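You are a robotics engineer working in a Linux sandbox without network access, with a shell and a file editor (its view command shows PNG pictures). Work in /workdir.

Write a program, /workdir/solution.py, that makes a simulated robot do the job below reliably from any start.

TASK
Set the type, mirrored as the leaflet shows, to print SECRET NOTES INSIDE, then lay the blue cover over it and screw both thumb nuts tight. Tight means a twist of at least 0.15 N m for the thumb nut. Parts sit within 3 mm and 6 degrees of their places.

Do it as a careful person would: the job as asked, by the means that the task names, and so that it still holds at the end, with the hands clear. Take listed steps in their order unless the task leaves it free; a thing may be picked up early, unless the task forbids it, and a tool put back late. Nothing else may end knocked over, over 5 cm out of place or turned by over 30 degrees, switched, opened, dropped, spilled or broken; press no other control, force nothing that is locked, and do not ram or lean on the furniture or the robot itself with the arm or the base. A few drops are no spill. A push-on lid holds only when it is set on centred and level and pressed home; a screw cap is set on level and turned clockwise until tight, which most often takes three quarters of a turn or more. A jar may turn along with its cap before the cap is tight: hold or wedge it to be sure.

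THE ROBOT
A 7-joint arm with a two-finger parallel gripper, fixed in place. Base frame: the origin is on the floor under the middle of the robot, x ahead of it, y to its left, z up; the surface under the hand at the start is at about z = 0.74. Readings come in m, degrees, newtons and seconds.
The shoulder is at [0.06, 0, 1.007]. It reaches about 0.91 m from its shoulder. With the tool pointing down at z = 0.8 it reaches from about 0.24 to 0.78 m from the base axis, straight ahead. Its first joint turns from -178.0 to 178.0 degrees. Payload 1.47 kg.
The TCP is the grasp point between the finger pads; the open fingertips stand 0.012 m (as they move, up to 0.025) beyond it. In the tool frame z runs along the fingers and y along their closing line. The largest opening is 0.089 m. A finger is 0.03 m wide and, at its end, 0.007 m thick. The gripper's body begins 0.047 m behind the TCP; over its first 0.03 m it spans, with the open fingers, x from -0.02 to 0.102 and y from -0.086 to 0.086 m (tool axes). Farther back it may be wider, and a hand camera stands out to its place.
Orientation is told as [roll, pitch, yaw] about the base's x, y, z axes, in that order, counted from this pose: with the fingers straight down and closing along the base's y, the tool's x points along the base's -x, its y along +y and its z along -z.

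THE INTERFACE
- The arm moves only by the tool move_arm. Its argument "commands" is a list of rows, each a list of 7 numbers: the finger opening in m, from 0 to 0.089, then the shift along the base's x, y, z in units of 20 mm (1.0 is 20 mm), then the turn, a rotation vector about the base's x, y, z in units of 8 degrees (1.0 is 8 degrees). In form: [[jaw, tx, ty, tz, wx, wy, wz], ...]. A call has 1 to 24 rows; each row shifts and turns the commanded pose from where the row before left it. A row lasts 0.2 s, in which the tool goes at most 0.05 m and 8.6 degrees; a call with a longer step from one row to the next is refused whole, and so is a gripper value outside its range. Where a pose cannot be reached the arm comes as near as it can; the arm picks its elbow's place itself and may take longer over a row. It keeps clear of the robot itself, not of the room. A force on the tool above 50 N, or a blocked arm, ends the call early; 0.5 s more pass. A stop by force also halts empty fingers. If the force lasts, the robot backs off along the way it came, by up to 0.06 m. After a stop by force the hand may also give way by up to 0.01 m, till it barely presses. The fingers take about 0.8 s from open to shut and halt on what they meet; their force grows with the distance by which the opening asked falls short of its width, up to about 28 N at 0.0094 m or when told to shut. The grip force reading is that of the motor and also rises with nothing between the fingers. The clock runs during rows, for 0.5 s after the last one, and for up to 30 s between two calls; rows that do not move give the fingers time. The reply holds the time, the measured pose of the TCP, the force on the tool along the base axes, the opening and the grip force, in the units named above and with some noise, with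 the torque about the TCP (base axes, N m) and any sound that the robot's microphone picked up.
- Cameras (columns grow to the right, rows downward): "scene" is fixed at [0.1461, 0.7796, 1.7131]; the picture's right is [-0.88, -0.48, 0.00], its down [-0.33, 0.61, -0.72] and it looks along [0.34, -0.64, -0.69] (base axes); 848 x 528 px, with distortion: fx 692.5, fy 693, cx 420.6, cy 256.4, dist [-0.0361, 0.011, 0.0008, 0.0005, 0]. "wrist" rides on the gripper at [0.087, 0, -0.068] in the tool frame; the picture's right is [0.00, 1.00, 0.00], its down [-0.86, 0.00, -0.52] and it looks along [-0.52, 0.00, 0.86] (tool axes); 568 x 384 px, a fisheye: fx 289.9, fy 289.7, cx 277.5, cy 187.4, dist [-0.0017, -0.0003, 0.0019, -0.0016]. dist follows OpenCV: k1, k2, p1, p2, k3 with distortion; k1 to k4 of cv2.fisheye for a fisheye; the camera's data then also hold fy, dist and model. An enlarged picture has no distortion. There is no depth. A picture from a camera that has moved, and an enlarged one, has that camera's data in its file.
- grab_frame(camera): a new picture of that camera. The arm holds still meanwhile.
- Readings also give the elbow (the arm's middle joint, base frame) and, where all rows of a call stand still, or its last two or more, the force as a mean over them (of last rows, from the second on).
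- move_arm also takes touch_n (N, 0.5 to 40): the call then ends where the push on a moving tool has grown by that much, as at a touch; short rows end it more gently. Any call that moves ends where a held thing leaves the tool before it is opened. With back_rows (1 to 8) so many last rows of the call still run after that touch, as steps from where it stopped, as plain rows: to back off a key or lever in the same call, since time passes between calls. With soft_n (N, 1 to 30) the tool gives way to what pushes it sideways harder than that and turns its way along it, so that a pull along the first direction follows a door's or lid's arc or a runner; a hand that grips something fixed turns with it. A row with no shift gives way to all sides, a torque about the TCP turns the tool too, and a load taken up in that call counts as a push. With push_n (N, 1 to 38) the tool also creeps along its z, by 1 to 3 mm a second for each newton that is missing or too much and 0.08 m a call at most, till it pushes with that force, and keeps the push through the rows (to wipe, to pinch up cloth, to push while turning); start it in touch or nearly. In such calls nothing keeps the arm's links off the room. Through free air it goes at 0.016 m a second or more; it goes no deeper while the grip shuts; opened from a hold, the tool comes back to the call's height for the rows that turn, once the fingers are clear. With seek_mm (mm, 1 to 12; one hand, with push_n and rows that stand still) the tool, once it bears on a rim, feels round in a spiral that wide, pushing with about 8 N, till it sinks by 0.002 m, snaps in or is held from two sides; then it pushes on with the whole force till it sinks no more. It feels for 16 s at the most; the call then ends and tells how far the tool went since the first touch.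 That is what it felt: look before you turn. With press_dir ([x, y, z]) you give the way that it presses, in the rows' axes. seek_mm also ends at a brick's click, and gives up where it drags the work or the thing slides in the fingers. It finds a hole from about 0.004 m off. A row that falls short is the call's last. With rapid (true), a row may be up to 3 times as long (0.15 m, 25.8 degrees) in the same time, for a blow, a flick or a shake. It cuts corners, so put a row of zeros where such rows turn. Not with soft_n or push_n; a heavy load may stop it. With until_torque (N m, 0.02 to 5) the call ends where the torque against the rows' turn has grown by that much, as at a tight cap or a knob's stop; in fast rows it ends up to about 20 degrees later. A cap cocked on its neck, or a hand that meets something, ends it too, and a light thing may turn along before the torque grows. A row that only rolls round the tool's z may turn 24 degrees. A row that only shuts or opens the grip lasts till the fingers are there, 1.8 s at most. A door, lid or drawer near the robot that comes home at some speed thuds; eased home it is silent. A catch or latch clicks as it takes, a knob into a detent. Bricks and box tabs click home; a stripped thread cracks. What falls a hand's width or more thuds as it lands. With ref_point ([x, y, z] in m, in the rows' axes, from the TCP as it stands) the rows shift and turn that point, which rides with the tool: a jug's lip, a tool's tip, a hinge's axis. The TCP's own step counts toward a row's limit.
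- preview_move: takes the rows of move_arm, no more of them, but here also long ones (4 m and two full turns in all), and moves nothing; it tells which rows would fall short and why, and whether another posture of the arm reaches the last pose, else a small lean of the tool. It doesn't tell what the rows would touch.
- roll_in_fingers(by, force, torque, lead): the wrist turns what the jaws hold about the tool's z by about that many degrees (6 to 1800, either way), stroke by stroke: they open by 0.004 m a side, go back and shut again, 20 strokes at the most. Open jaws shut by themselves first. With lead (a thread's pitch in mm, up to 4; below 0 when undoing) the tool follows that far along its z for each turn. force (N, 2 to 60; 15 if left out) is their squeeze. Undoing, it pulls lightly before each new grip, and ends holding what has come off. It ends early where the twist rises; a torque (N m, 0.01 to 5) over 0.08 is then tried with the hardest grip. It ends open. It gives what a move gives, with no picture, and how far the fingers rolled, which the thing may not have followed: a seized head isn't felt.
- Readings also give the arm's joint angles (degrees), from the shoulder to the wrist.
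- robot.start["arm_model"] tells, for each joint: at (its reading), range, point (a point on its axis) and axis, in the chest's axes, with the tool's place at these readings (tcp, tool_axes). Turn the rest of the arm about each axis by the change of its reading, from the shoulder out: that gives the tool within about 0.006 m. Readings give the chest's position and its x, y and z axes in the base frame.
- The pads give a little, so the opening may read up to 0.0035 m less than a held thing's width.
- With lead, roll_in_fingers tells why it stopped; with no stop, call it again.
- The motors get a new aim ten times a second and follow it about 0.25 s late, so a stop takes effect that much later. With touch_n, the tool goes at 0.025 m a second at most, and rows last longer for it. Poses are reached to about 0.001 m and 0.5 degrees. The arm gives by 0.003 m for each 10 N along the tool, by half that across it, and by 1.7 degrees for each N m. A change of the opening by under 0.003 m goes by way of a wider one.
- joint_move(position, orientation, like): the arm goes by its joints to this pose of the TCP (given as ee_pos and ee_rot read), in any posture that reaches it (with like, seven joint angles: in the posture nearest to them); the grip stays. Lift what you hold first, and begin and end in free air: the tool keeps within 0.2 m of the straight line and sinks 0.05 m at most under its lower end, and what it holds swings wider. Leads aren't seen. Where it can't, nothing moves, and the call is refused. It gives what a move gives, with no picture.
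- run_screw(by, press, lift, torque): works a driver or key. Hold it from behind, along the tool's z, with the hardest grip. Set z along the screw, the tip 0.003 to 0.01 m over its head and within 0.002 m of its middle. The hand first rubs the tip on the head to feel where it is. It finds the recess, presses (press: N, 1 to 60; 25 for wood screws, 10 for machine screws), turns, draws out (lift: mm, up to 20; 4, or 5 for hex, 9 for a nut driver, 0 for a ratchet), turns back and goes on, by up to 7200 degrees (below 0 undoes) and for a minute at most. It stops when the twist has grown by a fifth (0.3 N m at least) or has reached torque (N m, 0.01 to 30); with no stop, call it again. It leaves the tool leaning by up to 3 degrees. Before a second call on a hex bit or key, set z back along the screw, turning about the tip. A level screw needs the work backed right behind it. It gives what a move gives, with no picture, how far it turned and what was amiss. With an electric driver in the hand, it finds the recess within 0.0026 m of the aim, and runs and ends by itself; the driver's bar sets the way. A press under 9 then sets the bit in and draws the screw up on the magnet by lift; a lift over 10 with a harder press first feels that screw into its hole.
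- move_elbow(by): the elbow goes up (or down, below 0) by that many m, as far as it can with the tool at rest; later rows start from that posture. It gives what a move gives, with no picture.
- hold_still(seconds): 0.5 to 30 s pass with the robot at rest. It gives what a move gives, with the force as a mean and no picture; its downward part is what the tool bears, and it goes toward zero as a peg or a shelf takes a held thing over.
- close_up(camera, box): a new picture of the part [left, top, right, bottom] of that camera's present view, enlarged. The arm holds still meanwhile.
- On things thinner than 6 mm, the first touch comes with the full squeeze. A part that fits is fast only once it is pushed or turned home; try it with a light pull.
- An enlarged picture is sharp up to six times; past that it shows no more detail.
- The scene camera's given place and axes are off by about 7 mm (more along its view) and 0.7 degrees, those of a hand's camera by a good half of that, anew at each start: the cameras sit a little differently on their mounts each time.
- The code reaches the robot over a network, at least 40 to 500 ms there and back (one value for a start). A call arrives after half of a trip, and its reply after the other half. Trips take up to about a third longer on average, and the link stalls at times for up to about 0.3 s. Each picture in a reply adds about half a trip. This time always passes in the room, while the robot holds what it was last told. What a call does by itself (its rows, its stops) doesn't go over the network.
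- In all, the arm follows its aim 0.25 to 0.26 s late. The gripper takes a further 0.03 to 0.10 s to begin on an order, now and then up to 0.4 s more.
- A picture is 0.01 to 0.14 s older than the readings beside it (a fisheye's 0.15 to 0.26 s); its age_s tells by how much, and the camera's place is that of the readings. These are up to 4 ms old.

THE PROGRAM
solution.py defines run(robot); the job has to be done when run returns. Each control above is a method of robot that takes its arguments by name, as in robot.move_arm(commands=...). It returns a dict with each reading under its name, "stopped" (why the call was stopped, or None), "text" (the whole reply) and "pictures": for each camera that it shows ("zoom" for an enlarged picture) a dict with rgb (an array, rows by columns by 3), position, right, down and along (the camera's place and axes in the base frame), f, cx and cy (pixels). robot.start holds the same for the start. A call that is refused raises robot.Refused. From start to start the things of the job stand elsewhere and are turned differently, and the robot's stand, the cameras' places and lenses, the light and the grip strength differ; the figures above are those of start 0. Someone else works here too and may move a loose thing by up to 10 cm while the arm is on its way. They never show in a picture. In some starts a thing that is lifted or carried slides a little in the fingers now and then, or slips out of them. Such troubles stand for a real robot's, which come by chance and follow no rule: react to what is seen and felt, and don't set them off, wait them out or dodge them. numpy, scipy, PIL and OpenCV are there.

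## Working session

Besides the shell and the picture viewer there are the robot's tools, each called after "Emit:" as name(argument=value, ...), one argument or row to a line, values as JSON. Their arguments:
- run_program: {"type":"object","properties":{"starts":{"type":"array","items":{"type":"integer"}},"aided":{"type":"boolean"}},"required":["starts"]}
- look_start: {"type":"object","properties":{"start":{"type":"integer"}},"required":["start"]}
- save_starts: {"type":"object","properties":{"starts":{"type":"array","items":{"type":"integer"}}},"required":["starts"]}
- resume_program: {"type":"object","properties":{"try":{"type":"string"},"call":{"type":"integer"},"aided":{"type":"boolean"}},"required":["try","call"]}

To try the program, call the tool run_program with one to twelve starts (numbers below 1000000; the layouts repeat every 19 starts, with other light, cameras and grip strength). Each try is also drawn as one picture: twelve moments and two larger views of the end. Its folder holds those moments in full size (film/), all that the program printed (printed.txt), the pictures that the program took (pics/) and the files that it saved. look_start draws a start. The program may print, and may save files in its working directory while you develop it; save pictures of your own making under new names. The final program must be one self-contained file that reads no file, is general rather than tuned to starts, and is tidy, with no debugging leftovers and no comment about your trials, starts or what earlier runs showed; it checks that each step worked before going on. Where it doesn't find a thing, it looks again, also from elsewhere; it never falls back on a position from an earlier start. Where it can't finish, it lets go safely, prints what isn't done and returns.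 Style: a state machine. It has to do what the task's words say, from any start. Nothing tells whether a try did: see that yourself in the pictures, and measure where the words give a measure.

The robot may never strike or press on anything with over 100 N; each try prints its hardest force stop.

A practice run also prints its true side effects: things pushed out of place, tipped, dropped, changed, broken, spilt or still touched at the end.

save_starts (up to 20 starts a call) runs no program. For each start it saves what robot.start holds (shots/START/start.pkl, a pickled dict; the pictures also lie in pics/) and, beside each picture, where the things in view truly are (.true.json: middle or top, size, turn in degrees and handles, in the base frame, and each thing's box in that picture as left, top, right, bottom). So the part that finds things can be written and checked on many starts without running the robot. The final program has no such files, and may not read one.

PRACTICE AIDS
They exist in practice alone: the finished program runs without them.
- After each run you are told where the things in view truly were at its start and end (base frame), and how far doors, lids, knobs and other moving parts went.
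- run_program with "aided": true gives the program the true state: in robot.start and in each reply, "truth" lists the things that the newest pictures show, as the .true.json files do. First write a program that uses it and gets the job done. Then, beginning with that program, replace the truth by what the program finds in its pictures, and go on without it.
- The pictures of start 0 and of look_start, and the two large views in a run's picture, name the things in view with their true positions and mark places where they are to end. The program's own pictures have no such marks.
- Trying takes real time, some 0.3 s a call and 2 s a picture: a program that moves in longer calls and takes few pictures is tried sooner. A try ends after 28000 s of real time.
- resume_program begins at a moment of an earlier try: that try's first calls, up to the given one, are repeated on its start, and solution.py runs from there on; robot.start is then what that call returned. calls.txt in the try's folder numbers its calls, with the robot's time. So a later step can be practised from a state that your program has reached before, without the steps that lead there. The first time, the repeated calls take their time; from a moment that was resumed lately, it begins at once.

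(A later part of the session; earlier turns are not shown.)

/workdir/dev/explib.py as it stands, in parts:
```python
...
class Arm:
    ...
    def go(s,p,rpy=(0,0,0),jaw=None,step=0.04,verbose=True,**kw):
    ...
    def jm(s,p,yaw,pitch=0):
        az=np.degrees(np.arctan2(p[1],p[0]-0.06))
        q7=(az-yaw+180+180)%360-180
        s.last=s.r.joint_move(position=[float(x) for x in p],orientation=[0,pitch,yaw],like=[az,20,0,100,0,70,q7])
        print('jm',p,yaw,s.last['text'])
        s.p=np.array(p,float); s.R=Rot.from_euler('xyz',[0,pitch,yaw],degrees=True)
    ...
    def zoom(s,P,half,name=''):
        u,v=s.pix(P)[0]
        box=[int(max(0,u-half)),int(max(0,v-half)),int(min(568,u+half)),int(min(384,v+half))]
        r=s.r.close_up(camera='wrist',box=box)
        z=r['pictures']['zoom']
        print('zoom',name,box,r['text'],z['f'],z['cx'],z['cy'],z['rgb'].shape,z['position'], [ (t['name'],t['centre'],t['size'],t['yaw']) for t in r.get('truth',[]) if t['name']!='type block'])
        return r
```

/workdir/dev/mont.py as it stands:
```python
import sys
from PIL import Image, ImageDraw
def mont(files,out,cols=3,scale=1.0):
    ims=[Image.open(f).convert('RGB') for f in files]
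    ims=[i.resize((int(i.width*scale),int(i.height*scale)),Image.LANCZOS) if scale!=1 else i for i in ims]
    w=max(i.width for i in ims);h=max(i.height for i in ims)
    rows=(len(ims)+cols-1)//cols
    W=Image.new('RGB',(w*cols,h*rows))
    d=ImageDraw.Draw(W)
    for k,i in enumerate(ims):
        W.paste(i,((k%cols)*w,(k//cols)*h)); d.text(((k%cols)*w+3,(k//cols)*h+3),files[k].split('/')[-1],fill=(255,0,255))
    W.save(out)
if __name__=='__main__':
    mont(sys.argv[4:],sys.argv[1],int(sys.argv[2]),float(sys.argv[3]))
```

View /workdir/dev/m.png

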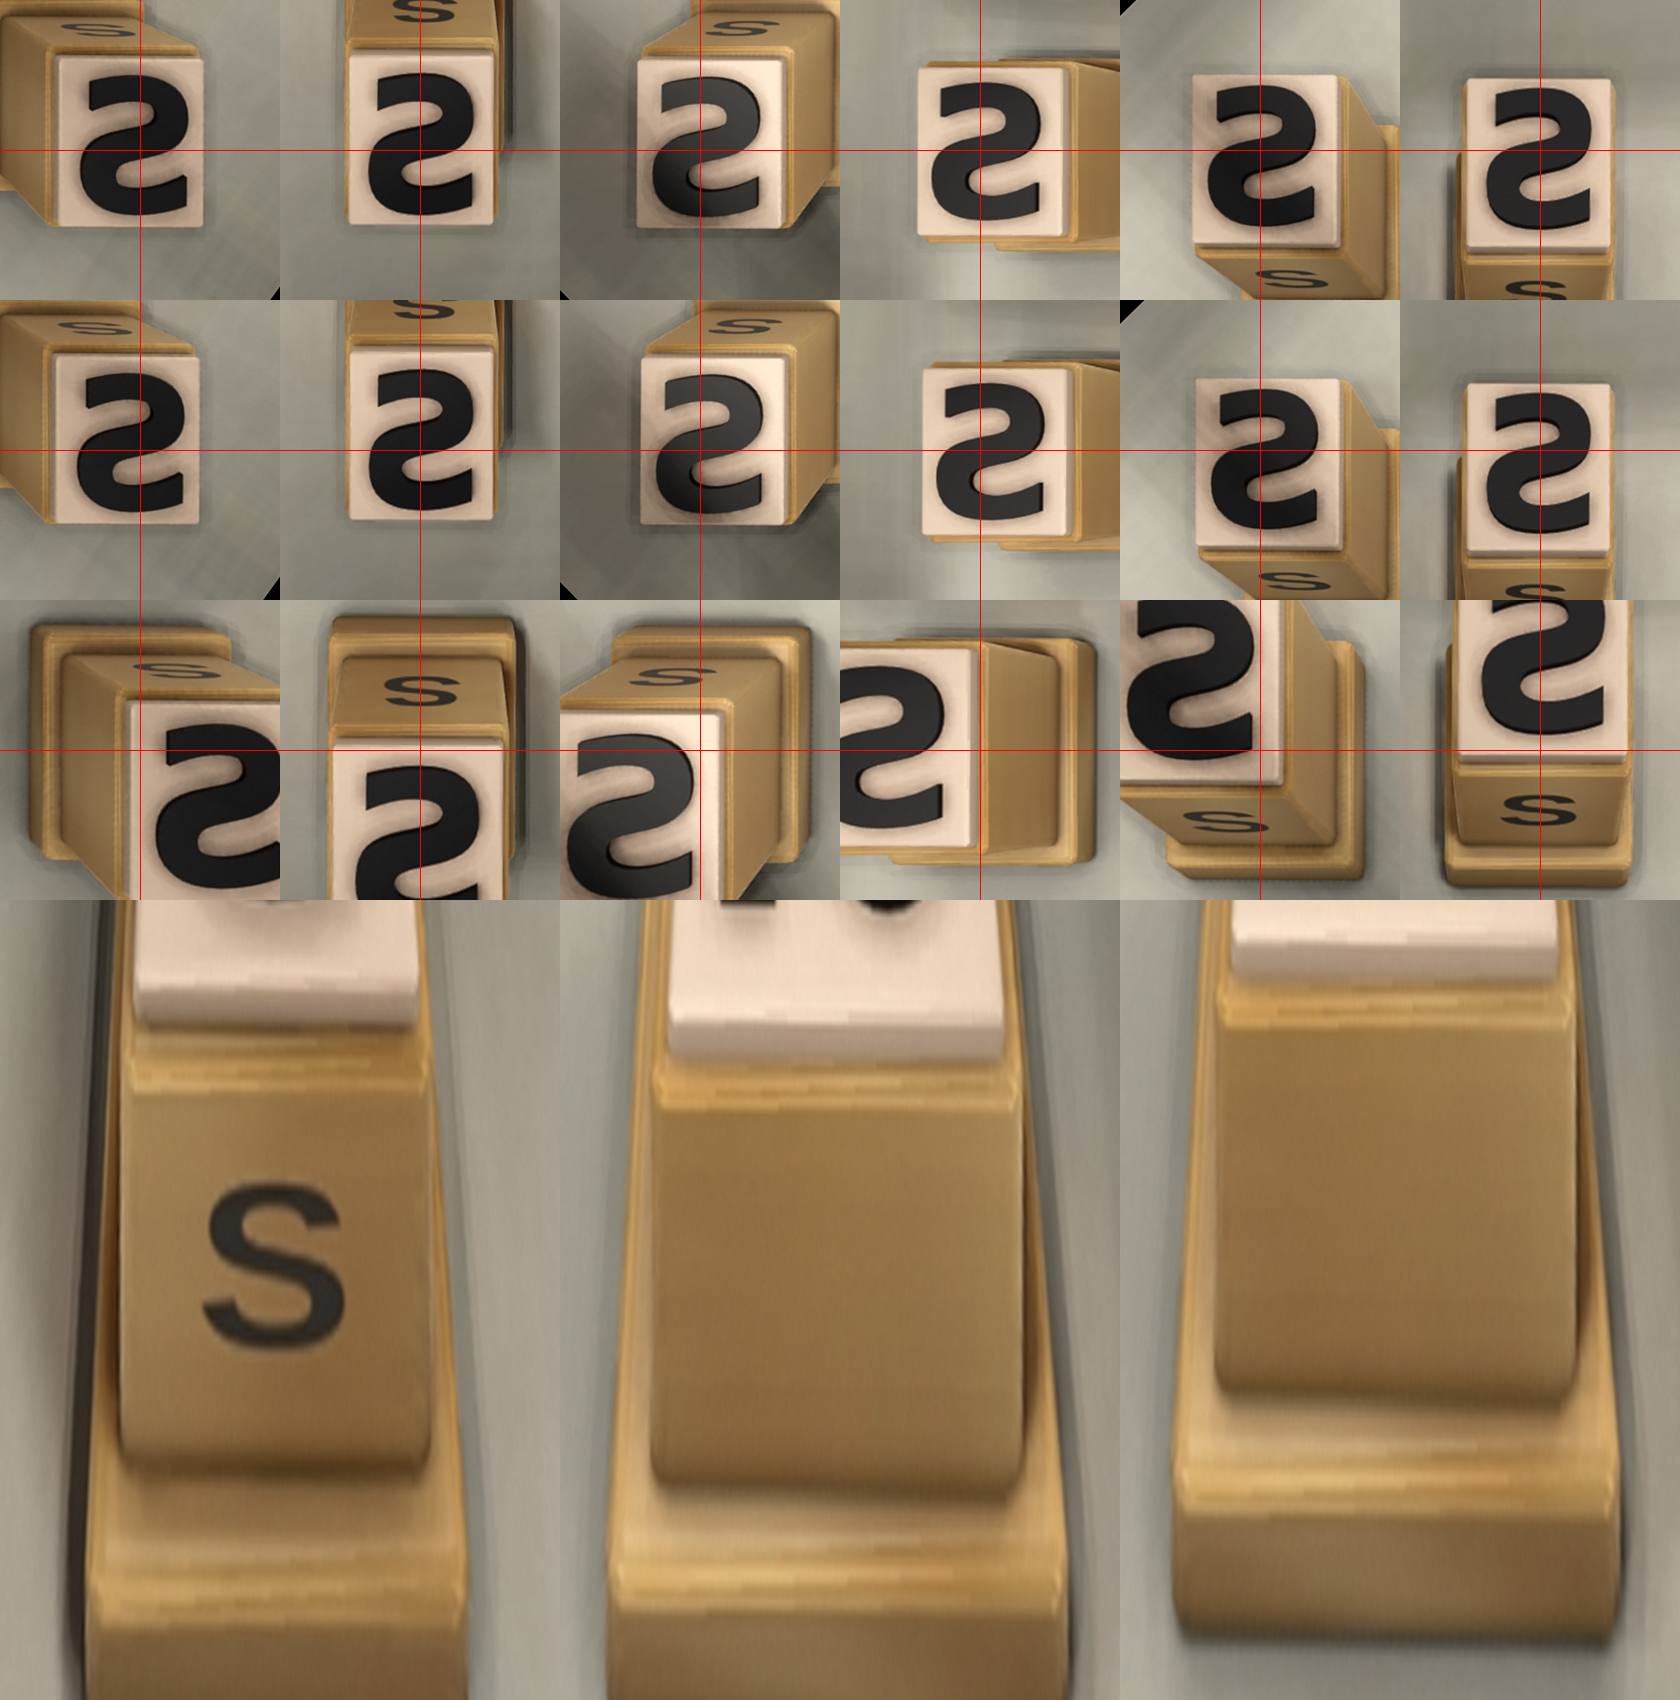

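```bash
cd /workdir; cat >> dev/explib.py <<'EOF'
    def brief(s,tag=''):
        r=s.last
        extra=[l for l in r['text'].split('\n') if not any(l.startswith(k) for k in ('time','ee_pos','ee_rot','contact_f','ft_t','width','finger_f','joint','elbow','chest'))]
        print(tag,'t',r['time'],'p',r['ee_pos'],r['ee_rot'],'F',r['contact_force'],'T',r['ft_torque'],'w',r['width'],r['finger_force'],'q',r['joint angles'],extra)
    def g(s,p,rpy,tag='',**kw):
        s.go(p,rpy,verbose=False,**kw); s.brief(tag+' '+str(np.round(p,4)))
        if s.last['stopped']: s.p=np.array(s.last['ee_pos'])
    def fine(s,p,rpy,n=4,tol=0.0003):
        for k in range(n):
            e=np.array(p)-s.last['ee_pos']
            if np.linalg.norm(e[:2])<tol: break
            s.g(s.p+0.7*e,rpy,'  fine')
    def still(s,jaw,n=1,**kw):
        s.jaw=jaw; s.last=s.r.move_arm(commands=[[jaw,0,0,0,0,0,0]]*n,**kw); s.brief('still %s'%kw)
EOF
cat dev/explib.py > solution.py; cat >> solution.py <<'EOF'
def run(robot):
    a=Arm(robot)
    a.jm([0.56,-0.02,0.95],-90)
    P=np.array([0.57,-0.02,0.756])
    for p,rpy in (([0.57,-0.08,0.92],(0,25,-90)),([0.57,0.08,0.90],(0,-25,-90)),([0.52,-0.02,0.90],(20,0,-90)),([0.60,-0.02,0.90],(-20,0,-90))):
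        a.g(p,rpy); a.zoom(P,170,'plate')
    a.g([0.57,0.0,0.90],(0,0,-90))
    cells=[(0.56967+0.037,-0.02028-0.055),(0.56967+0.037,-0.02028-0.033),(0.56967+0.037,-0.02028-0.011)]
    for (bx,by,byaw),cell,off in zip(((0.596,0.338,-25),(0.681,0.26,-79),(0.314,0.116,59-180)),cells,((0,0),(0.001,0.001),(0,0))):
        d=np.array([np.cos(np.radians(byaw)),np.sin(np.radians(byaw))])
        x,y=np.array([bx,by])-0.004*d
        rpy=(0,0,byaw)
        a.g([x,y,0.85],rpy,jaw=0.04)
        a.g([x,y,0.808],rpy)
        a.zoom([bx,by,0.756],60,'pre')
        a.g([x,y,0.778],rpy,touch_n=5,step=0.01)
        a.zoom([bx,by,0.756],60,'around')
        a.still(0.0)
        a.zoom([bx,by,0.756],60,'held')
        a.g([x,y,0.835],rpy)
        rpy=(0,0,-90)
        x,y=cell[0]+off[0],cell[1]+0.004+off[1]
        a.g([x,y,0.835],rpy)
        a.g([x,y,0.798],rpy)
        a.fine([x,y,0.798],rpy)
        a.zoom([cell[0],cell[1],0.768],70,'above')
        a.g(a.p+[0,0,-0.014],rpy,'down',touch_n=4,step=0.003)
        a.zoom([cell[0],cell[1],0.768],70,'touch')
        a.still(0.0,3,push_n=10,seek_mm=3); a.p=np.array(a.last['ee_pos'])
        a.zoom([cell[0],cell[1],0.768],70,'seek')
        a.still(0.026)
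        a.g(a.p+[0,0,0.05],rpy,'up')
        a.zoom([cell[0],cell[1],0.768],70,'after')
    a.g([0.57,0.0,0.90],(0,0,-90)); r=a.zoom(P,170,'plate')
    print(r['truth'])
    for k in range(6):
        a.last=robot.hold_still(seconds=0.5); a.brief('hold')
    for k in range(8):
        a.g(a.p+[0.0003,0.0003,0],(0,0,-90))
    for k in range(8):
        a.g(a.p-[0.0003,0.0003,0],(0,0,-90))
EOF
```

```text
(no output)
```

Emit:
run_program(
  starts=[0],
  aided=true,
)

```text
start 0: the program ran to its end; ended at 139 s after 100 calls; force stops 0; side effects: none; picture: runs/005_start0/film.png
truly, at the start (base frame, m): type block middle [0.598, -0.277, 0.756], turned 78.0 degrees; type block middle [0.784, -0.298, 0.756], turned -27.0 degrees; type block middle [0.314, 0.116, 0.756], turned 59.0 degrees; type block middle [0.737, -0.199, 0.756], turned 88.0 degrees; type block middle [0.561, -0.201, 0.756], turned -162.0 degrees; type block middle [0.53, 0.168, 0.756], turned -27.0 degrees; type block middle [0.59, -0.415, 0.756], turned 105.0 degrees; type block middle [0.634, -0.183, 0.756], turned 121.0 degrees; type block middle [0.651, 0.155, 0.756], turned -9.0 degrees; type block middle [0.681, 0.26, 0.756], turned -79.0 degrees; type block middle [0.517, -0.286, 0.756], turned -123.0 degrees; type block middle [0.596, 0.161, 0.756], turned 16.0 degrees; type block middle [0.631, -0.325, 0.756], turned 61.0 degrees; type block middle [0.596, 0.338, 0.756], turned -25.0 degrees; type block middle [0.418, -0.056, 0.756], turned -143.0 degrees; type block middle [0.479, 0.176, 0.756], turned -101.0 degrees
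truly, at the end (base frame, m): type block middle [0.598, -0.277, 0.756], turned 78.0 degrees; type block middle [0.784, -0.298, 0.756], turned -27.0 degrees; type block middle [0.603, -0.032, 0.764], turned 90.0 degrees; type block middle [0.737, -0.199, 0.756], turned 88.0 degrees; type block middle [0.561, -0.201, 0.756], turned -162.0 degrees; type block middle [0.53, 0.168, 0.756], turned -27.0 degrees; type block middle [0.59, -0.415, 0.756], turned 105.0 degrees; type block middle [0.651, 0.155, 0.756], turned -9.0 degrees; type block middle [0.603, -0.054, 0.764], turned -91.0 degrees; type block middle [0.517, -0.286, 0.756], turned -123.0 degrees; type block middle [0.596, 0.161, 0.756], turned 16.0 degrees; type block middle [0.631, -0.325, 0.756], turned 61.0 degrees; type block middle [0.603, -0.076, 0.764], turned -91.0 degrees; type block middle [0.418, -0.056, 0.756], turned -143.0 degrees; type block middle [0.479, 0.176, 0.756], turned -101.0 degrees; type block middle [0.74, 0.304, 0.756], turned 161.0 degrees
-0.0001, 0.8998] [1.4, -0.1, -90.3] F [-0.6, -0.2, -0.3] T [0.02, 0.06, 0.0] w 0.0257 0.1 q [-5.7, 10.9, 6.0, 115.4, -1.6, 52.4, -88.6] []
 [0.5712 0.0012 0.9   ] t 126.2 p [0.5708, 0.0013, 0.8997] [1.4, -0.1, -90.3] F [-0.5, 0.7, -0.1] T [0.0, 0.01, -0.01] w 0.0257 0.0 q [-5.6, 11.0, 6.1, 115.3, -1.6, 52.4, -88.4] []
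 [0.5715 0.0015 0.9   ] t 127.3 p [0.5708, 0.0011, 0.8997] [1.4, -0.1, -90.3] F [-0.9, -0.8, -0.4] T [0.03, 0.0, 0.02] w 0.0257 0.0 q [-5.6, 11.0, 6.1, 115.3, -1.6, 52.4, -88.4] []
 [0.5718 0.0018 0.9   ] t 128.3 p [0.5708, 0.0011, 0.8997] [1.4, -0.1, -90.3] F [0.6, -0.3, 0.2] T [-0.03, -0.04, -0.02] w 0.0257 0.1 q [-5.6, 11.0, 6.1, 115.3, -1.6, 52.4, -88.4] []
 [0.5721 0.0021 0.9   ] t 129.3 p [0.5718, 0.0017, 0.8997] [1.4, -0.1, -90.3] F [0.5, 0.1, -1.1] T [-0.01, 0.03, -0.01] w 0.0257 0.0 q [-5.6, 11.1, 6.1, 115.1, -1.6, 52.5, -88.4] []
 [0.5724 0.0024 0.9   ] t 130.4 p [0.5719, 0.0016, 0.8997] [1.4, -0.1, -90.3] F [-1.0, 0.9, 0.5] T [-0.01, 0.01, 0.01] w 0.0257 0.0 q [-5.6, 11.1, 6.1, 115.1, -1.6, 52.4, -88.4] []
 [0.5721 0.0021 0.9   ] t 131.5 p [0.5719, 0.0016, 0.8997] [1.4, -0.1, -90.3] F [-0.1, 0.0, -0.2] T [-0.02, 0.04, 0.0] w 0.0257 0.1 q [-5.6, 11.1, 6.1, 115.1, -1.6, 52.4, -88.4] []
 [0.5718 0.0018 0.9   ] t 132.5 p [0.5719, 0.0016, 0.8997] [1.4, -0.1, -90.3] F [0.7, 0.2, -0.5] T [0.0, -0.03, 0.01] w 0.0257 0.1 q [-5.6, 11.1, 6.1, 115.1, -1.6, 52.4, -88.4] []
 [0.5715 0.0015 0.9   ] t 133.6 p [0.5719, 0.0016, 0.8997] [1.4, -0.1, -90.3] F [-0.2, 0.6, 0.1] T [0.01, 0.03, -0.01] w 0.0257 0.1 q [-5.6, 11.1, 6.1, 115.1, -1.6, 52.4, -88.4] []
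 [0.5712 0.0012 0.9   ] t 134.6 p [0.5711, 0.0011, 0.8997] [1.4, -0.1, -90.3] F [0.3, 0.7, -0.3] T [0.0, 0.02, 0.0] w 0.0257 0.1 q [-5.6, 11.0, 6.1, 115.3, -1.6, 52.4, -88.4] []
 [0.5709 0.0009 0.9   ] t 135.6 p [0.5711, 0.0012, 0.8997] [1.4, -0.1, -90.3] F [-0.1, 0.0, 0.7] T [0.0, 0.0, 0.03] w 0.0257 0.0 q [-5.6, 11.0, 6.1, 115.3, -1.6, 52.4, -88.4] []
 [5.706e-01 6.000e-04 9.000e-01] t 136.7 p [0.5706, -0.0005, 0.8997] [1.4, -0.1, -90.3] F [-0.5, 0.0, 0.2] T [-0.02, 0.0, 0.0] w 0.0257 0.1 q [-5.7, 10.9, 6.0, 115.4, -1.6, 52.4, -88.6] []
 [5.703e-01 3.000e-04 9.000e-01] t 137.7 p [0.5706, -0.0002, 0.8997] [1.4, -0.1, -90.3] F [0.6, 0.7, 0.0] T [-0.01, 0.02, -0.02] w 0.0257 0.0 q [-5.7, 10.9, 6.0, 115.4, -1.6, 52.4, -88.6] []
 [0.57 0.   0.9 ] t 138.8 p [0.5706, -0.0003, 0.8997] [1.4, -0.1, -90.3] F [0.2, 0.6, 0.4] T [0.02, -0.02, 0.02] w 0.0257 0.2 q [-5.7, 10.9, 6.0, 115.4, -1.6, 52.4, -88.6] []
```

```bash
cd /workdir; grep -v "^\[{" runs/005_start0/printed.txt | sed -n '12,110p' | sed -E 's/ q \[[^]]*\]//; s/it has an f.*own//; s/\(568, 568, 3\).*//' | cut -c1-380; grep -o "('printing plate'[^)]*)\|('slotted cover'[^)]*)\|('thumb nut'[^)]*)" runs/005_start0/printed.txt | sort | uniq -c;  ls runs/005_start0/pics/*.png | xargs -n1 basename | tr '\n' ' '
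```

```text
 [ 0.57 -0.08  0.92] t 7.0 p [0.5697, -0.0795, 0.9206] [-0.1, 25.0, -89.9] F [0.0, 0.4, -0.3] T [0.0, 0.0, -0.04] w 0.0888 0.0 []
zoom plate [108, 0, 448, 315] 1.22 times;  353.7 282.7 344.7 
 [0.57 0.08 0.9 ] t 9.9 p [0.5697, 0.0803, 0.9008] [-0.2, -24.9, -90.1] F [0.1, -0.2, 0.5] T [0.0, 0.03, -0.02] w 0.0888 0.0 []
zoom plate [108, 0, 448, 330] 1.22 times;  353.7 282.7 331.1 
 [ 0.52 -0.02  0.9 ] t 12.1 p [0.5191, -0.0191, 0.8981] [20.0, 0.1, -89.8] F [-0.5, -0.4, -0.1] T [0.01, -0.01, 0.02] w 0.0888 0.0 []
zoom plate [106, 0, 446, 311] 1.22 times;  353.6 287.2 348.4 
 [ 0.6  -0.02  0.9 ] t 14.5 p [0.5992, -0.0195, 0.8985] [-19.8, 0.0, -89.9] F [0.0, -0.9, -0.3] T [-0.01, 0.0, 0.01] w 0.0888 0.1 []
zoom plate [133, 0, 473, 313] 1.20 times;  348.4 226.6 350.0 
 [0.57 0.   0.9 ] t 16.5 p [0.5681, 0.0001, 0.8989] [-0.2, 0.1, -89.9] F [-0.6, 0.1, -0.2] T [0.02, 0.01, -0.01] w 0.0888 0.0 []
 [0.5924 0.3397 0.85  ] t 19.2 p [0.594, 0.3389, 0.8488] [0.0, -0.1, -25.0] F [0.1, -0.1, 0.9] T [0.02, 0.06, 0.0] w 0.0399 0.1 []
 [0.5924 0.3397 0.808 ] t 20.5 p [0.5936, 0.3396, 0.8074] [0.1, 0.0, -25.1] F [-0.5, -0.2, 0.5] T [0.01, 0.02, 0.0] w 0.0399 0.1 []
zoom pre [216, 156, 336, 276] 4.52 times;  1309.2 291.2 146.1 
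 [0.5924 0.3397 0.778 ] t 23.0 p [0.5926, 0.339, 0.7774] [0.1, 0.0, -25.1] F [-0.5, 0.0, 0.5] T [0.01, 0.0, -0.02] w 0.0399 0.0 []
zoom around [218, 199, 338, 319] 4.29 times;  1244.6 281.5 -50.1 
still {} t 24.9 p [0.5922, 0.3388, 0.7771] [0.1, 0.0, -25.1] F [0.6, 0.5, 0.5] T [0.01, 0.04, -0.02] w 0.0191 28.0 ['mean force: [0.28, 0.01, -0.11]']
zoom held [219, 200, 339, 320] 4.28 times;  1240.9 276.5 -54.4 
 [0.5924 0.3397 0.835 ] t 26.9 p [0.5926, 0.341, 0.8343] [0.1, 0.0, -25.1] F [-0.4, 0.4, 0.1] T [-0.04, -0.01, 0.02] w 0.0191 27.5 []
 [ 0.6067 -0.0713  0.835 ] t 29.9 p [0.6057, -0.0701, 0.8323] [0.1, 0.2, -90.0] F [-0.7, 0.3, -0.1] T [-0.03, 0.03, -0.01] w 0.0191 27.9 []
 [ 0.6067 -0.0713  0.798 ] t 31.7 p [0.6069, -0.0708, 0.7959] [0.1, 0.1, -90.0] F [-0.4, -1.0, -0.6] T [0.0, 0.0, 0.0] w 0.0191 27.6 []
  fine [ 0.6065 -0.0716  0.7995] t 33.6 p [0.6059, -0.0714, 0.7978] [0.1, 0.1, -90.0] F [0.9, 0.2, -0.2] T [-0.02, 0.02, 0.01] w 0.0191 27.9 []
  fine [ 0.607  -0.0715  0.7996] t 34.6 p [0.6061, -0.0715, 0.7978] [0.1, 0.1, -90.0] F [-0.6, -0.8, -0.2] T [-0.02, 0.01, 0.01] w 0.0191 27.9 []
  fine [ 0.6074 -0.0714  0.7998] t 35.7 p [0.607, -0.0708, 0.7978] [0.1, 0.1, -90.0] F [-1.4, 0.3, -0.1] T [0.02, 0.03, 0.02] w 0.0191 28.0 []
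  fine [ 0.6072 -0.0717  0.7999] t 36.7 p [0.6073, -0.0718, 0.7989] [0.1, 0.1, -90.0] F [0.5, 0.0, 0.5] T [0.01, 0.01, 0.02] w 0.0191 28.0 []
zoom above [206, 174, 346, 314] 3.71 times;  1075.7 290.1 52.1 
down [ 0.6072 -0.0717  0.7859] t 39.0 p [0.6075, -0.0712, 0.792] [0.1, 0.1, -90.0] F [-0.1, 0.4, 1.6] T [-0.01, 0.01, 0.0] w 0.0191 28.4 ["stopped in row 5: the force on the tool changed by as much as was asked; the commanded pose now lies on the row's line, as far along as the tool got"]
zoom touch [205, 186, 345, 326] 3.65 times;  1058.6 294.5 5.0 
still {'push_n': 10, 'seek_mm': 3} t 45.5 p [0.6068, -0.0709, 0.7849] [0.1, -0.1, -89.9] F [-0.1, -0.3, 0.5] T [-0.03, -0.01, 0.0] w 0.0191 27.6 ['mean force: [-2.96, 1.25, 6.99]', 'the tool went since the first touch: [-0.001, 0.0006, -0.0069]', 'stopped in row 3: it sank and bears again, or is held from two sides; the commanded pose is now the measured one']
zoom seek [207, 198, 347, 338] 3.56 times;  1033.4 285.9 -37.9 
still {} t 47.3 p [0.6071, -0.0709, 0.7848] [0.1, -0.1, -89.9] F [-0.3, 0.2, 0.3] T [0.01, -0.01, 0.03] w 0.0258 0.0 ['mean force: [0.07, -0.13, -0.07]']
up [ 0.6068 -0.0709  0.8349] t 48.6 p [0.6069, -0.0713, 0.8341] [0.2, -0.1, -89.9] F [0.4, 0.5, 0.0] T [-0.01, 0.02, 0.0] w 0.0258 0.0 []
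zoom after [206, 132, 346, 272] 3.86 times;  1118.7 290.1 222.6 
 [0.6802 0.2639 0.85  ] t 51.7 p [0.6815, 0.262, 0.8521] [0.0, -0.4, -79.0] F [0.0, 0.2, -0.3] T [0.03, 0.02, 0.0] w 0.0401 0.1 []
 [0.6802 0.2639 0.808 ] t 52.9 p [0.6814, 0.2634, 0.8091] [0.0, -0.4, -78.9] F [-0.7, 0.2, 1.1] T [-0.03, -0.01, -0.04] w 0.0401 0.1 []
zoom pre [215, 154, 335, 274] 4.52 times;  1310.6 296.2 155.4 
 [0.6802 0.2639 0.778 ] t 55.5 p [0.6817, 0.2641, 0.7787] [0.0, -0.3, -78.9] F [0.3, -0.3, -0.7] T [0.02, -0.05, 0.01] w 0.0401 0.2 []
zoom around [214, 197, 334, 317] 4.30 times;  1247.0 300.6 -41.8 
still {} t 57.4 p [0.6816, 0.264, 0.7786] [0.0, -0.3, -78.9] F [0.2, -0.2, 0.4] T [0.0, 0.03, 0.01] w 0.0194 28.4 ['mean force: [-0.13, -0.26, -0.12]']
zoom held [214, 197, 334, 317] 4.30 times;  1247.0 300.6 -41.8 
 [0.6802 0.2639 0.835 ] t 59.1 p [0.6808, 0.2633, 0.8344] [-0.1, -0.3, -78.9] F [0.3, 0.0, -0.7] T [0.0, -0.04, -0.02] w 0.0194 28.5 []
 [ 0.6077 -0.0483  0.835 ] t 61.8 p [0.607, -0.0482, 0.8331] [-0.1, -0.1, -89.9] F [0.0, -0.8, 0.6] T [-0.03, -0.01, -0.02] w 0.0194 28.3 []
 [ 0.6077 -0.0483  0.798 ] t 63.6 p [0.607, -0.0482, 0.798] [-0.1, -0.2, -89.9] F [0.0, 0.0, -1.2] T [0.0, 0.0, 0.0] w 0.0194 28.4 []
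  fine [ 0.6081 -0.0483  0.798 ] t 65.5 p [0.608, -0.0492, 0.7983] [-0.1, -0.2, -90.0] F [0.2, -0.2, -0.6] T [0.03, 0.01, 0.02] w 0.0194 28.2 []
  fine [ 0.6079 -0.0477  0.7978] t 66.5 p [0.6075, -0.0477, 0.798] [-0.1, -0.2, -89.9] F [-0.8, -0.1, -0.1] T [0.0, 0.0, -0.01] w 0.0194 27.7 []
  fine [ 0.608  -0.0481  0.7978] t 67.6 p [0.6075, -0.0479, 0.798] [-0.1, -0.2, -89.9] F [0.2, -0.5, -0.3] T [0.02, 0.01, 0.01] w 0.0194 27.8 []
  fine [ 0.6081 -0.0484  0.7978] t 68.6 p [0.6075, -0.0479, 0.798] [-0.1, -0.2, -89.9] F [-0.8, 0.4, 0.1] T [-0.02, 0.03, -0.02] w 0.0194 28.3 []
zoom above [205, 178, 345, 318] 3.69 times;  1070.3 294.4 36.2 
down [ 0.6081 -0.0484  0.7838] t 70.6 p [0.6083, -0.049, 0.7942] [-0.2, -0.2, -90.0] F [-0.1, 1.0, 0.3] T [0.02, 0.03, 0.04] w 0.0194 27.8 ["stopped in row 3: the force on the tool changed by as much as was asked; the commanded pose now lies on the row's line, as far along as the tool got"]
zoom touch [204, 182, 344, 322] 3.68 times;  1065.7 298.4 20.0 
still {'push_n': 10, 'seek_mm': 3} t 74.6 p [0.607, -0.0494, 0.7865] [-0.2, -0.3, -90.5] F [-0.4, 0.6, 1.2] T [0.0, 0.02, 0.02] w 0.0194 28.4 ['mean force: [-2.31, 0.08, 6.3]', 'the tool went since the first touch: [-0.0016, -0.0003, -0.0076]', 'stopped in row 3: it sank and bears again, or is held from two sides; the commanded pose is now the measured one']
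zoom seek [206, 194, 346, 334] 3.60 times;  1042.8 290.1 -24.2 
still {} t 76.4 p [0.6073, -0.0494, 0.7864] [-0.1, -0.3, -90.5] F [-1.1, -1.2, 0.5] T [0.02, 0.01, 0.01] w 0.026 0.0 ['mean force: [-0.09, 0.21, -0.11]']
up [ 0.607  -0.0494  0.8365] t 77.6 p [0.6076, -0.0495, 0.8363] [0.0, -0.3, -90.5] F [-0.3, -0.1, -0.4] T [0.0, 0.0, 0.02] w 0.026 0.2 []
zoom after [205, 129, 345, 269] 3.87 times;  1121.7 294.4 235.1 
 [0.3161 0.1194 0.85  ] t 80.9 p [0.3164, 0.119, 0.8505] [-0.2, -0.4, -121.3] F [-0.4, -0.6, -0.6] T [0.01, 0.02, -0.02] w 0.0399 0.1 []
 [0.3161 0.1194 0.808 ] t 82.2 p [0.3171, 0.1199, 0.8091] [-0.3, -0.5, -121.2] F [0.8, 0.5, -0.5] T [0.02, 0.0, -0.01] w 0.0399 0.1 []
zoom pre [216, 157, 336, 277] 4.51 times;  1307.8 290.9 141.2 
 [0.3161 0.1194 0.778 ] t 84.8 p [0.3166, 0.1195, 0.778] [-0.3, -0.5, -121.3] F [0.3, -0.1, 0.4] T [0.0, -0.04, -0.02] w 0.0399 0.0 []
zoom around [216, 199, 336, 319] 4.29 times;  1243.3 291.1 -50.1 
still {} t 86.7 p [0.3167, 0.1195, 0.7783] [-0.3, -0.4, -121.3] F [0.2, -0.2, -0.9] T [-0.04, -0.01, 0.03] w 0.0192 27.9 ['mean force: [0.08, -0.19, 0.15]']
zoom held [216, 198, 336, 318] 4.30 times;  1245.8 290.8 -45.7 
 [0.3161 0.1194 0.835 ] t 88.4 p [0.3156, 0.1202, 0.836] [-0.3, -0.4, -121.3] F [0.0, 0.3, -0.2] T [0.0, -0.02, 0.01] w 0.0192 27.8 []
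 [ 0.6067 -0.0273  0.835 ] t 91.2 p [0.6074, -0.0273, 0.8364] [-0.3, -0.4, -90.7] F [-0.1, -0.8, 0.9] T [0.0, 0.01, -0.01] w 0.0192 27.6 []
 [ 0.6067 -0.0273  0.798 ] t 92.4 p [0.6076, -0.0273, 0.7998] [-0.3, -0.4, -90.7] F [0.1, 0.0, 0.3] T [-0.01, -0.01, -0.02] w 0.0192 28.2 []
  fine [ 0.606  -0.0273  0.7967] t 93.5 p [0.6066, -0.0267, 0.7981] [-0.3, -0.4, -90.7] F [-0.2, -0.3, 0.3] T [0.0, -0.02, 0.0] w 0.0192 28.0 []
  fine [ 0.6061 -0.0277  0.7967] t 94.5 p [0.6073, -0.0278, 0.7983] [-0.3, -0.4, -90.7] F [0.0, 0.3, -0.4] T [0.01, 0.03, -0.01] w 0.0192 28.0 []
  fine [ 0.6056 -0.0273  0.7965] t 95.5 p [0.6068, -0.027, 0.7971] [-0.3, -0.4, -90.7] F [0.1, -0.9, 0.0] T [-0.02, 0.01, -0.02] w 0.0192 28.1 []
  fine [ 0.6055 -0.0275  0.7971] t 96.5 p [0.6068, -0.0272, 0.7972] [-0.3, -0.4, -90.7] F [0.7, -0.7, 0.3] T [0.01, -0.02, 0.01] w 0.0192 27.9 []
zoom above [207, 177, 347, 317] 3.70 times;  1073.0 285.9 40.2 
down [ 0.6055 -0.0275  0.7831] t 99.0 p [0.6069, -0.027, 0.7862] [-0.3, -0.4, -90.6] F [1.2, 0.5, 1.4] T [-0.02, -0.03, 0.01] w 0.0192 28.2 ["stopped in row 5: the force on the tool changed by as much as was asked; the commanded pose now lies on the row's line, as far along as the tool got"]
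zoom touch [207, 195, 347, 335] 3.59 times;  1040.2 285.9 -27.4 
still {'push_n': 10, 'seek_mm': 3} t 108.7 p [0.6019, -0.0283, 0.7864] [1.4, -0.1, -90.3] F [1.2, -1.2, 0.9] T [-0.03, 0.01, 0.01] w 0.0187 28.1 ['mean force: [0.31, -0.23, 7.5]', 'the tool went since the first touch: [-0.0048, -0.0014, 0.0003]', 'stopped in row 3: it sank and bears again, or is held from two sides; the commanded pose is now the measured one']
zoom seek [217, 193, 357, 333] 3.58 times;  1038.5 244.0 -20.3 
still {} t 110.4 p [0.6018, -0.0283, 0.7863] [1.3, -0.1, -90.3] F [-0.3, 0.1, -0.1] T [-0.02, -0.02, 0.0] w 0.0257 0.0 ['mean force: [0.03, -0.04, 0.07]']
up [ 0.6019 -0.0283  0.8364] t 111.7 p [0.6018, -0.0286, 0.8348] [1.3, -0.1, -90.3] F [-0.4, 0.0, -1.0] T [-0.02, 0.01, 0.04] w 0.0257 0.0 []
zoom after [213, 129, 353, 269] 3.87 times;  1121.7 260.5 235.1 
 [0.57 0.   0.9 ] t 113.6 p [0.5697, -0.0006, 0.8994] [1.5, -0.1, -90.3] F [0.4, -0.4, 0.9] T [-0.02, 0.01, 0.0] w 0.0257 0.1 []
zoom plate [103, 0, 443, 334] 1.22 times;  353.6 294.0 327.7 
hold t 115.4 p [0.5696, -0.0008, 0.8989] [1.4, -0.1, -90.3] F [-0.8, 0.4, 0.1] T [0.0, 0.01, 0.05] w 0.0257 0.0 ['mean force: [0.23, 0.23, -0.4]']
hold t 116.8 p [0.5697, -0.0008, 0.8989] [1.4, -0.1, -90.3] F [-0.4, 0.1, 0.4] T [0.06, 0.02, -0.03] w 0.0257 0.0 ['mean force: [0.12, -0.02, -0.21]']
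hold t 118.1 p [0.5697, -0.0008, 0.8989] [1.4, -0.1, -90.3] F [1.0, -0.4, -0.4] T [-0.01, -0.03, 0.0] w 0.0257 0.0 ['mean force: [0.04, 0.08, 0.06]']
hold t 119.4 p [0.5697, -0.0008, 0.8989] [1.4, -0.1, -90.3] F [0.3, 0.0, -0.3] T [0.02, -0.03, 0.02] w 0.0257 0.0 ['mean force: [-0.15, -0.2, -0.07]']
hold t 120.8 p [0.5696, -0.0008, 0.8989] [1.4, -0.1, -90.3] F [0.1, -1.0, 0.5] T [0.01, 0.0, 0.0] w 0.0257 0.1 ['mean force: [0.01, -0.33, -0.14]']
hold t 122.1 p [0.5696, -0.0008, 0.8989] [1.4, -0.1, -90.3] F [-0.1, -0.8, -0.7] T [0.01, 0.02, 0.0] w 0.0257 0.0 ['mean force: [-0.09, 0.04, 0.11]']
 [5.703e-01 3.000e-04 9.000e-01] t 123.1 p [0.5697, -0.0008, 0.8989] [1.4, -0.1, -90.3] F [-0.4, -0.3, 0.5] T [0.01, 0.01, 0.03] w 0.0257 0.1 []
 [5.706e-01 6.000e-04 9.000e-01] t 124.1 p [0.5708, -0.0001, 0.8988] [1.4, -0.1, -90.3] F [-0.4, -0.2, -0.8] T [-0.02, -0.02, 0.0] w 0.0257 0.0 []
 [0.5709 0.0009 0.9   ] t 125.2 p [0.5706, -0.0001, 0.8998] [1.4, -0.1, -90.3] F [-0.6, -0.2, -0.3] T [0.02, 0.06, 0.0] w 0.0257 0.1 []
 [0.5712 0.0012 0.9   ] t 126.2 p [0.5708, 0.0013, 0.8997] [1.4, -0.1, -90.3] F [-0.5, 0.7, -0.1] T [0.0, 0.01, -0.01] w 0.0257 0.0 []
 [0.5715 0.0015 0.9   ] t 127.3 p [0.5708, 0.0011, 0.8997] [1.4, -0.1, -90.3] F [-0.9, -0.8, -0.4] T [0.03, 0.0, 0.02] w 0.0257 0.0 []
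 [0.5718 0.0018 0.9   ] t 128.3 p [0.5708, 0.0011, 0.8997] [1.4, -0.1, -90.3] F [0.6, -0.3, 0.2] T [-0.03, -0.04, -0.02] w 0.0257 0.1 []
 [0.5721 0.0021 0.9   ] t 129.3 p [0.5718, 0.0017, 0.8997] [1.4, -0.1, -90.3] F [0.5, 0.1, -1.1] T [-0.01, 0.03, -0.01] w 0.0257 0.0 []
 [0.5724 0.0024 0.9   ] t 130.4 p [0.5719, 0.0016, 0.8997] [1.4, -0.1, -90.3] F [-1.0, 0.9, 0.5] T [-0.01, 0.01, 0.01] w 0.0257 0.0 []
 [0.5721 0.0021 0.9   ] t 131.5 p [0.5719, 0.0016, 0.8997] [1.4, -0.1, -90.3] F [-0.1, 0.0, -0.2] T [-0.02, 0.04, 0.0] w 0.0257 0.1 []
 [0.5718 0.0018 0.9   ] t 132.5 p [0.5719, 0.0016, 0.8997] [1.4, -0.1, -90.3] F [0.7, 0.2, -0.5] T [0.0, -0.03, 0.01] w 0.0257 0.1 []
 [0.5715 0.0015 0.9   ] t 133.6 p [0.5719, 0.0016, 0.8997] [1.4, -0.1, -90.3] F [-0.2, 0.6, 0.1] T [0.01, 0.03, -0.01] w 0.0257 0.1 []
 [0.5712 0.0012 0.9   ] t 134.6 p [0.5711, 0.0011, 0.8997] [1.4, -0.1, -90.3] F [0.3, 0.7, -0.3] T [0.0, 0.02, 0.0] w 0.0257 0.1 []
 [0.5709 0.0009 0.9   ] t 135.6 p [0.5711, 0.0012, 0.8997] [1.4, -0.1, -90.3] F [-0.1, 0.0, 0.7] T [0.0, 0.0, 0.03] w 0.0257 0.0 []
 [5.706e-01 6.000e-04 9.000e-01] t 136.7 p [0.5706, -0.0005, 0.8997] [1.4, -0.1, -90.3] F [-0.5, 0.0, 0.2] T [-0.02, 0.0, 0.0] w 0.0257 0.1 []
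 [5.703e-01 3.000e-04 9.000e-01] t 137.7 p [0.5706, -0.0002, 0.8997] [1.4, -0.1, -90.3] F [0.6, 0.7, 0.0] T [-0.01, 0.02, -0.02] w 0.0257 0.0 []
 [0.57 0.   0.9 ] t 138.8 p [0.5706, -0.0003, 0.8997] [1.4, -0.1, -90.3] F [0.2, 0.6, 0.4] T [0.02, -0.02, 0.02] w 0.0257 0.2 []
000_scene.png 000_wrist.png 004_zoom.png 006_zoom.png 009_zoom.png 011_zoom.png 016_zoom.png 018_zoom.png 021_zoom.png 030_zoom.png 033_zoom.png 036_zoom.png 039_zoom.png 043_zoom.png 045_zoom.png 048_zoom.png 057_zoom.png 060_zoom.png 063_zoom.png 066_zoom.png 070_zoom.png 072_zoom.png 075_zoom.png 084_zoom.png 087_zoom.png 090_zoom.png 093_zoom.png 095_zoom.png 
```

```bash
cd /workdir; P=runs/005_start0/pics; python3 dev/mont.py dev/m.png 3 1 $P/016_zoom.png $P/018_zoom.png $P/021_zoom.png $P/030_zoom.png $P/036_zoom.png $P/039_zoom.png $P/084_zoom.png $P/087_zoom.png $P/093_zoom.png; grep "^\[{" runs/005_start0/printed.txt | tr '}' '\n' | grep -v "type block"
```

```text
]
```

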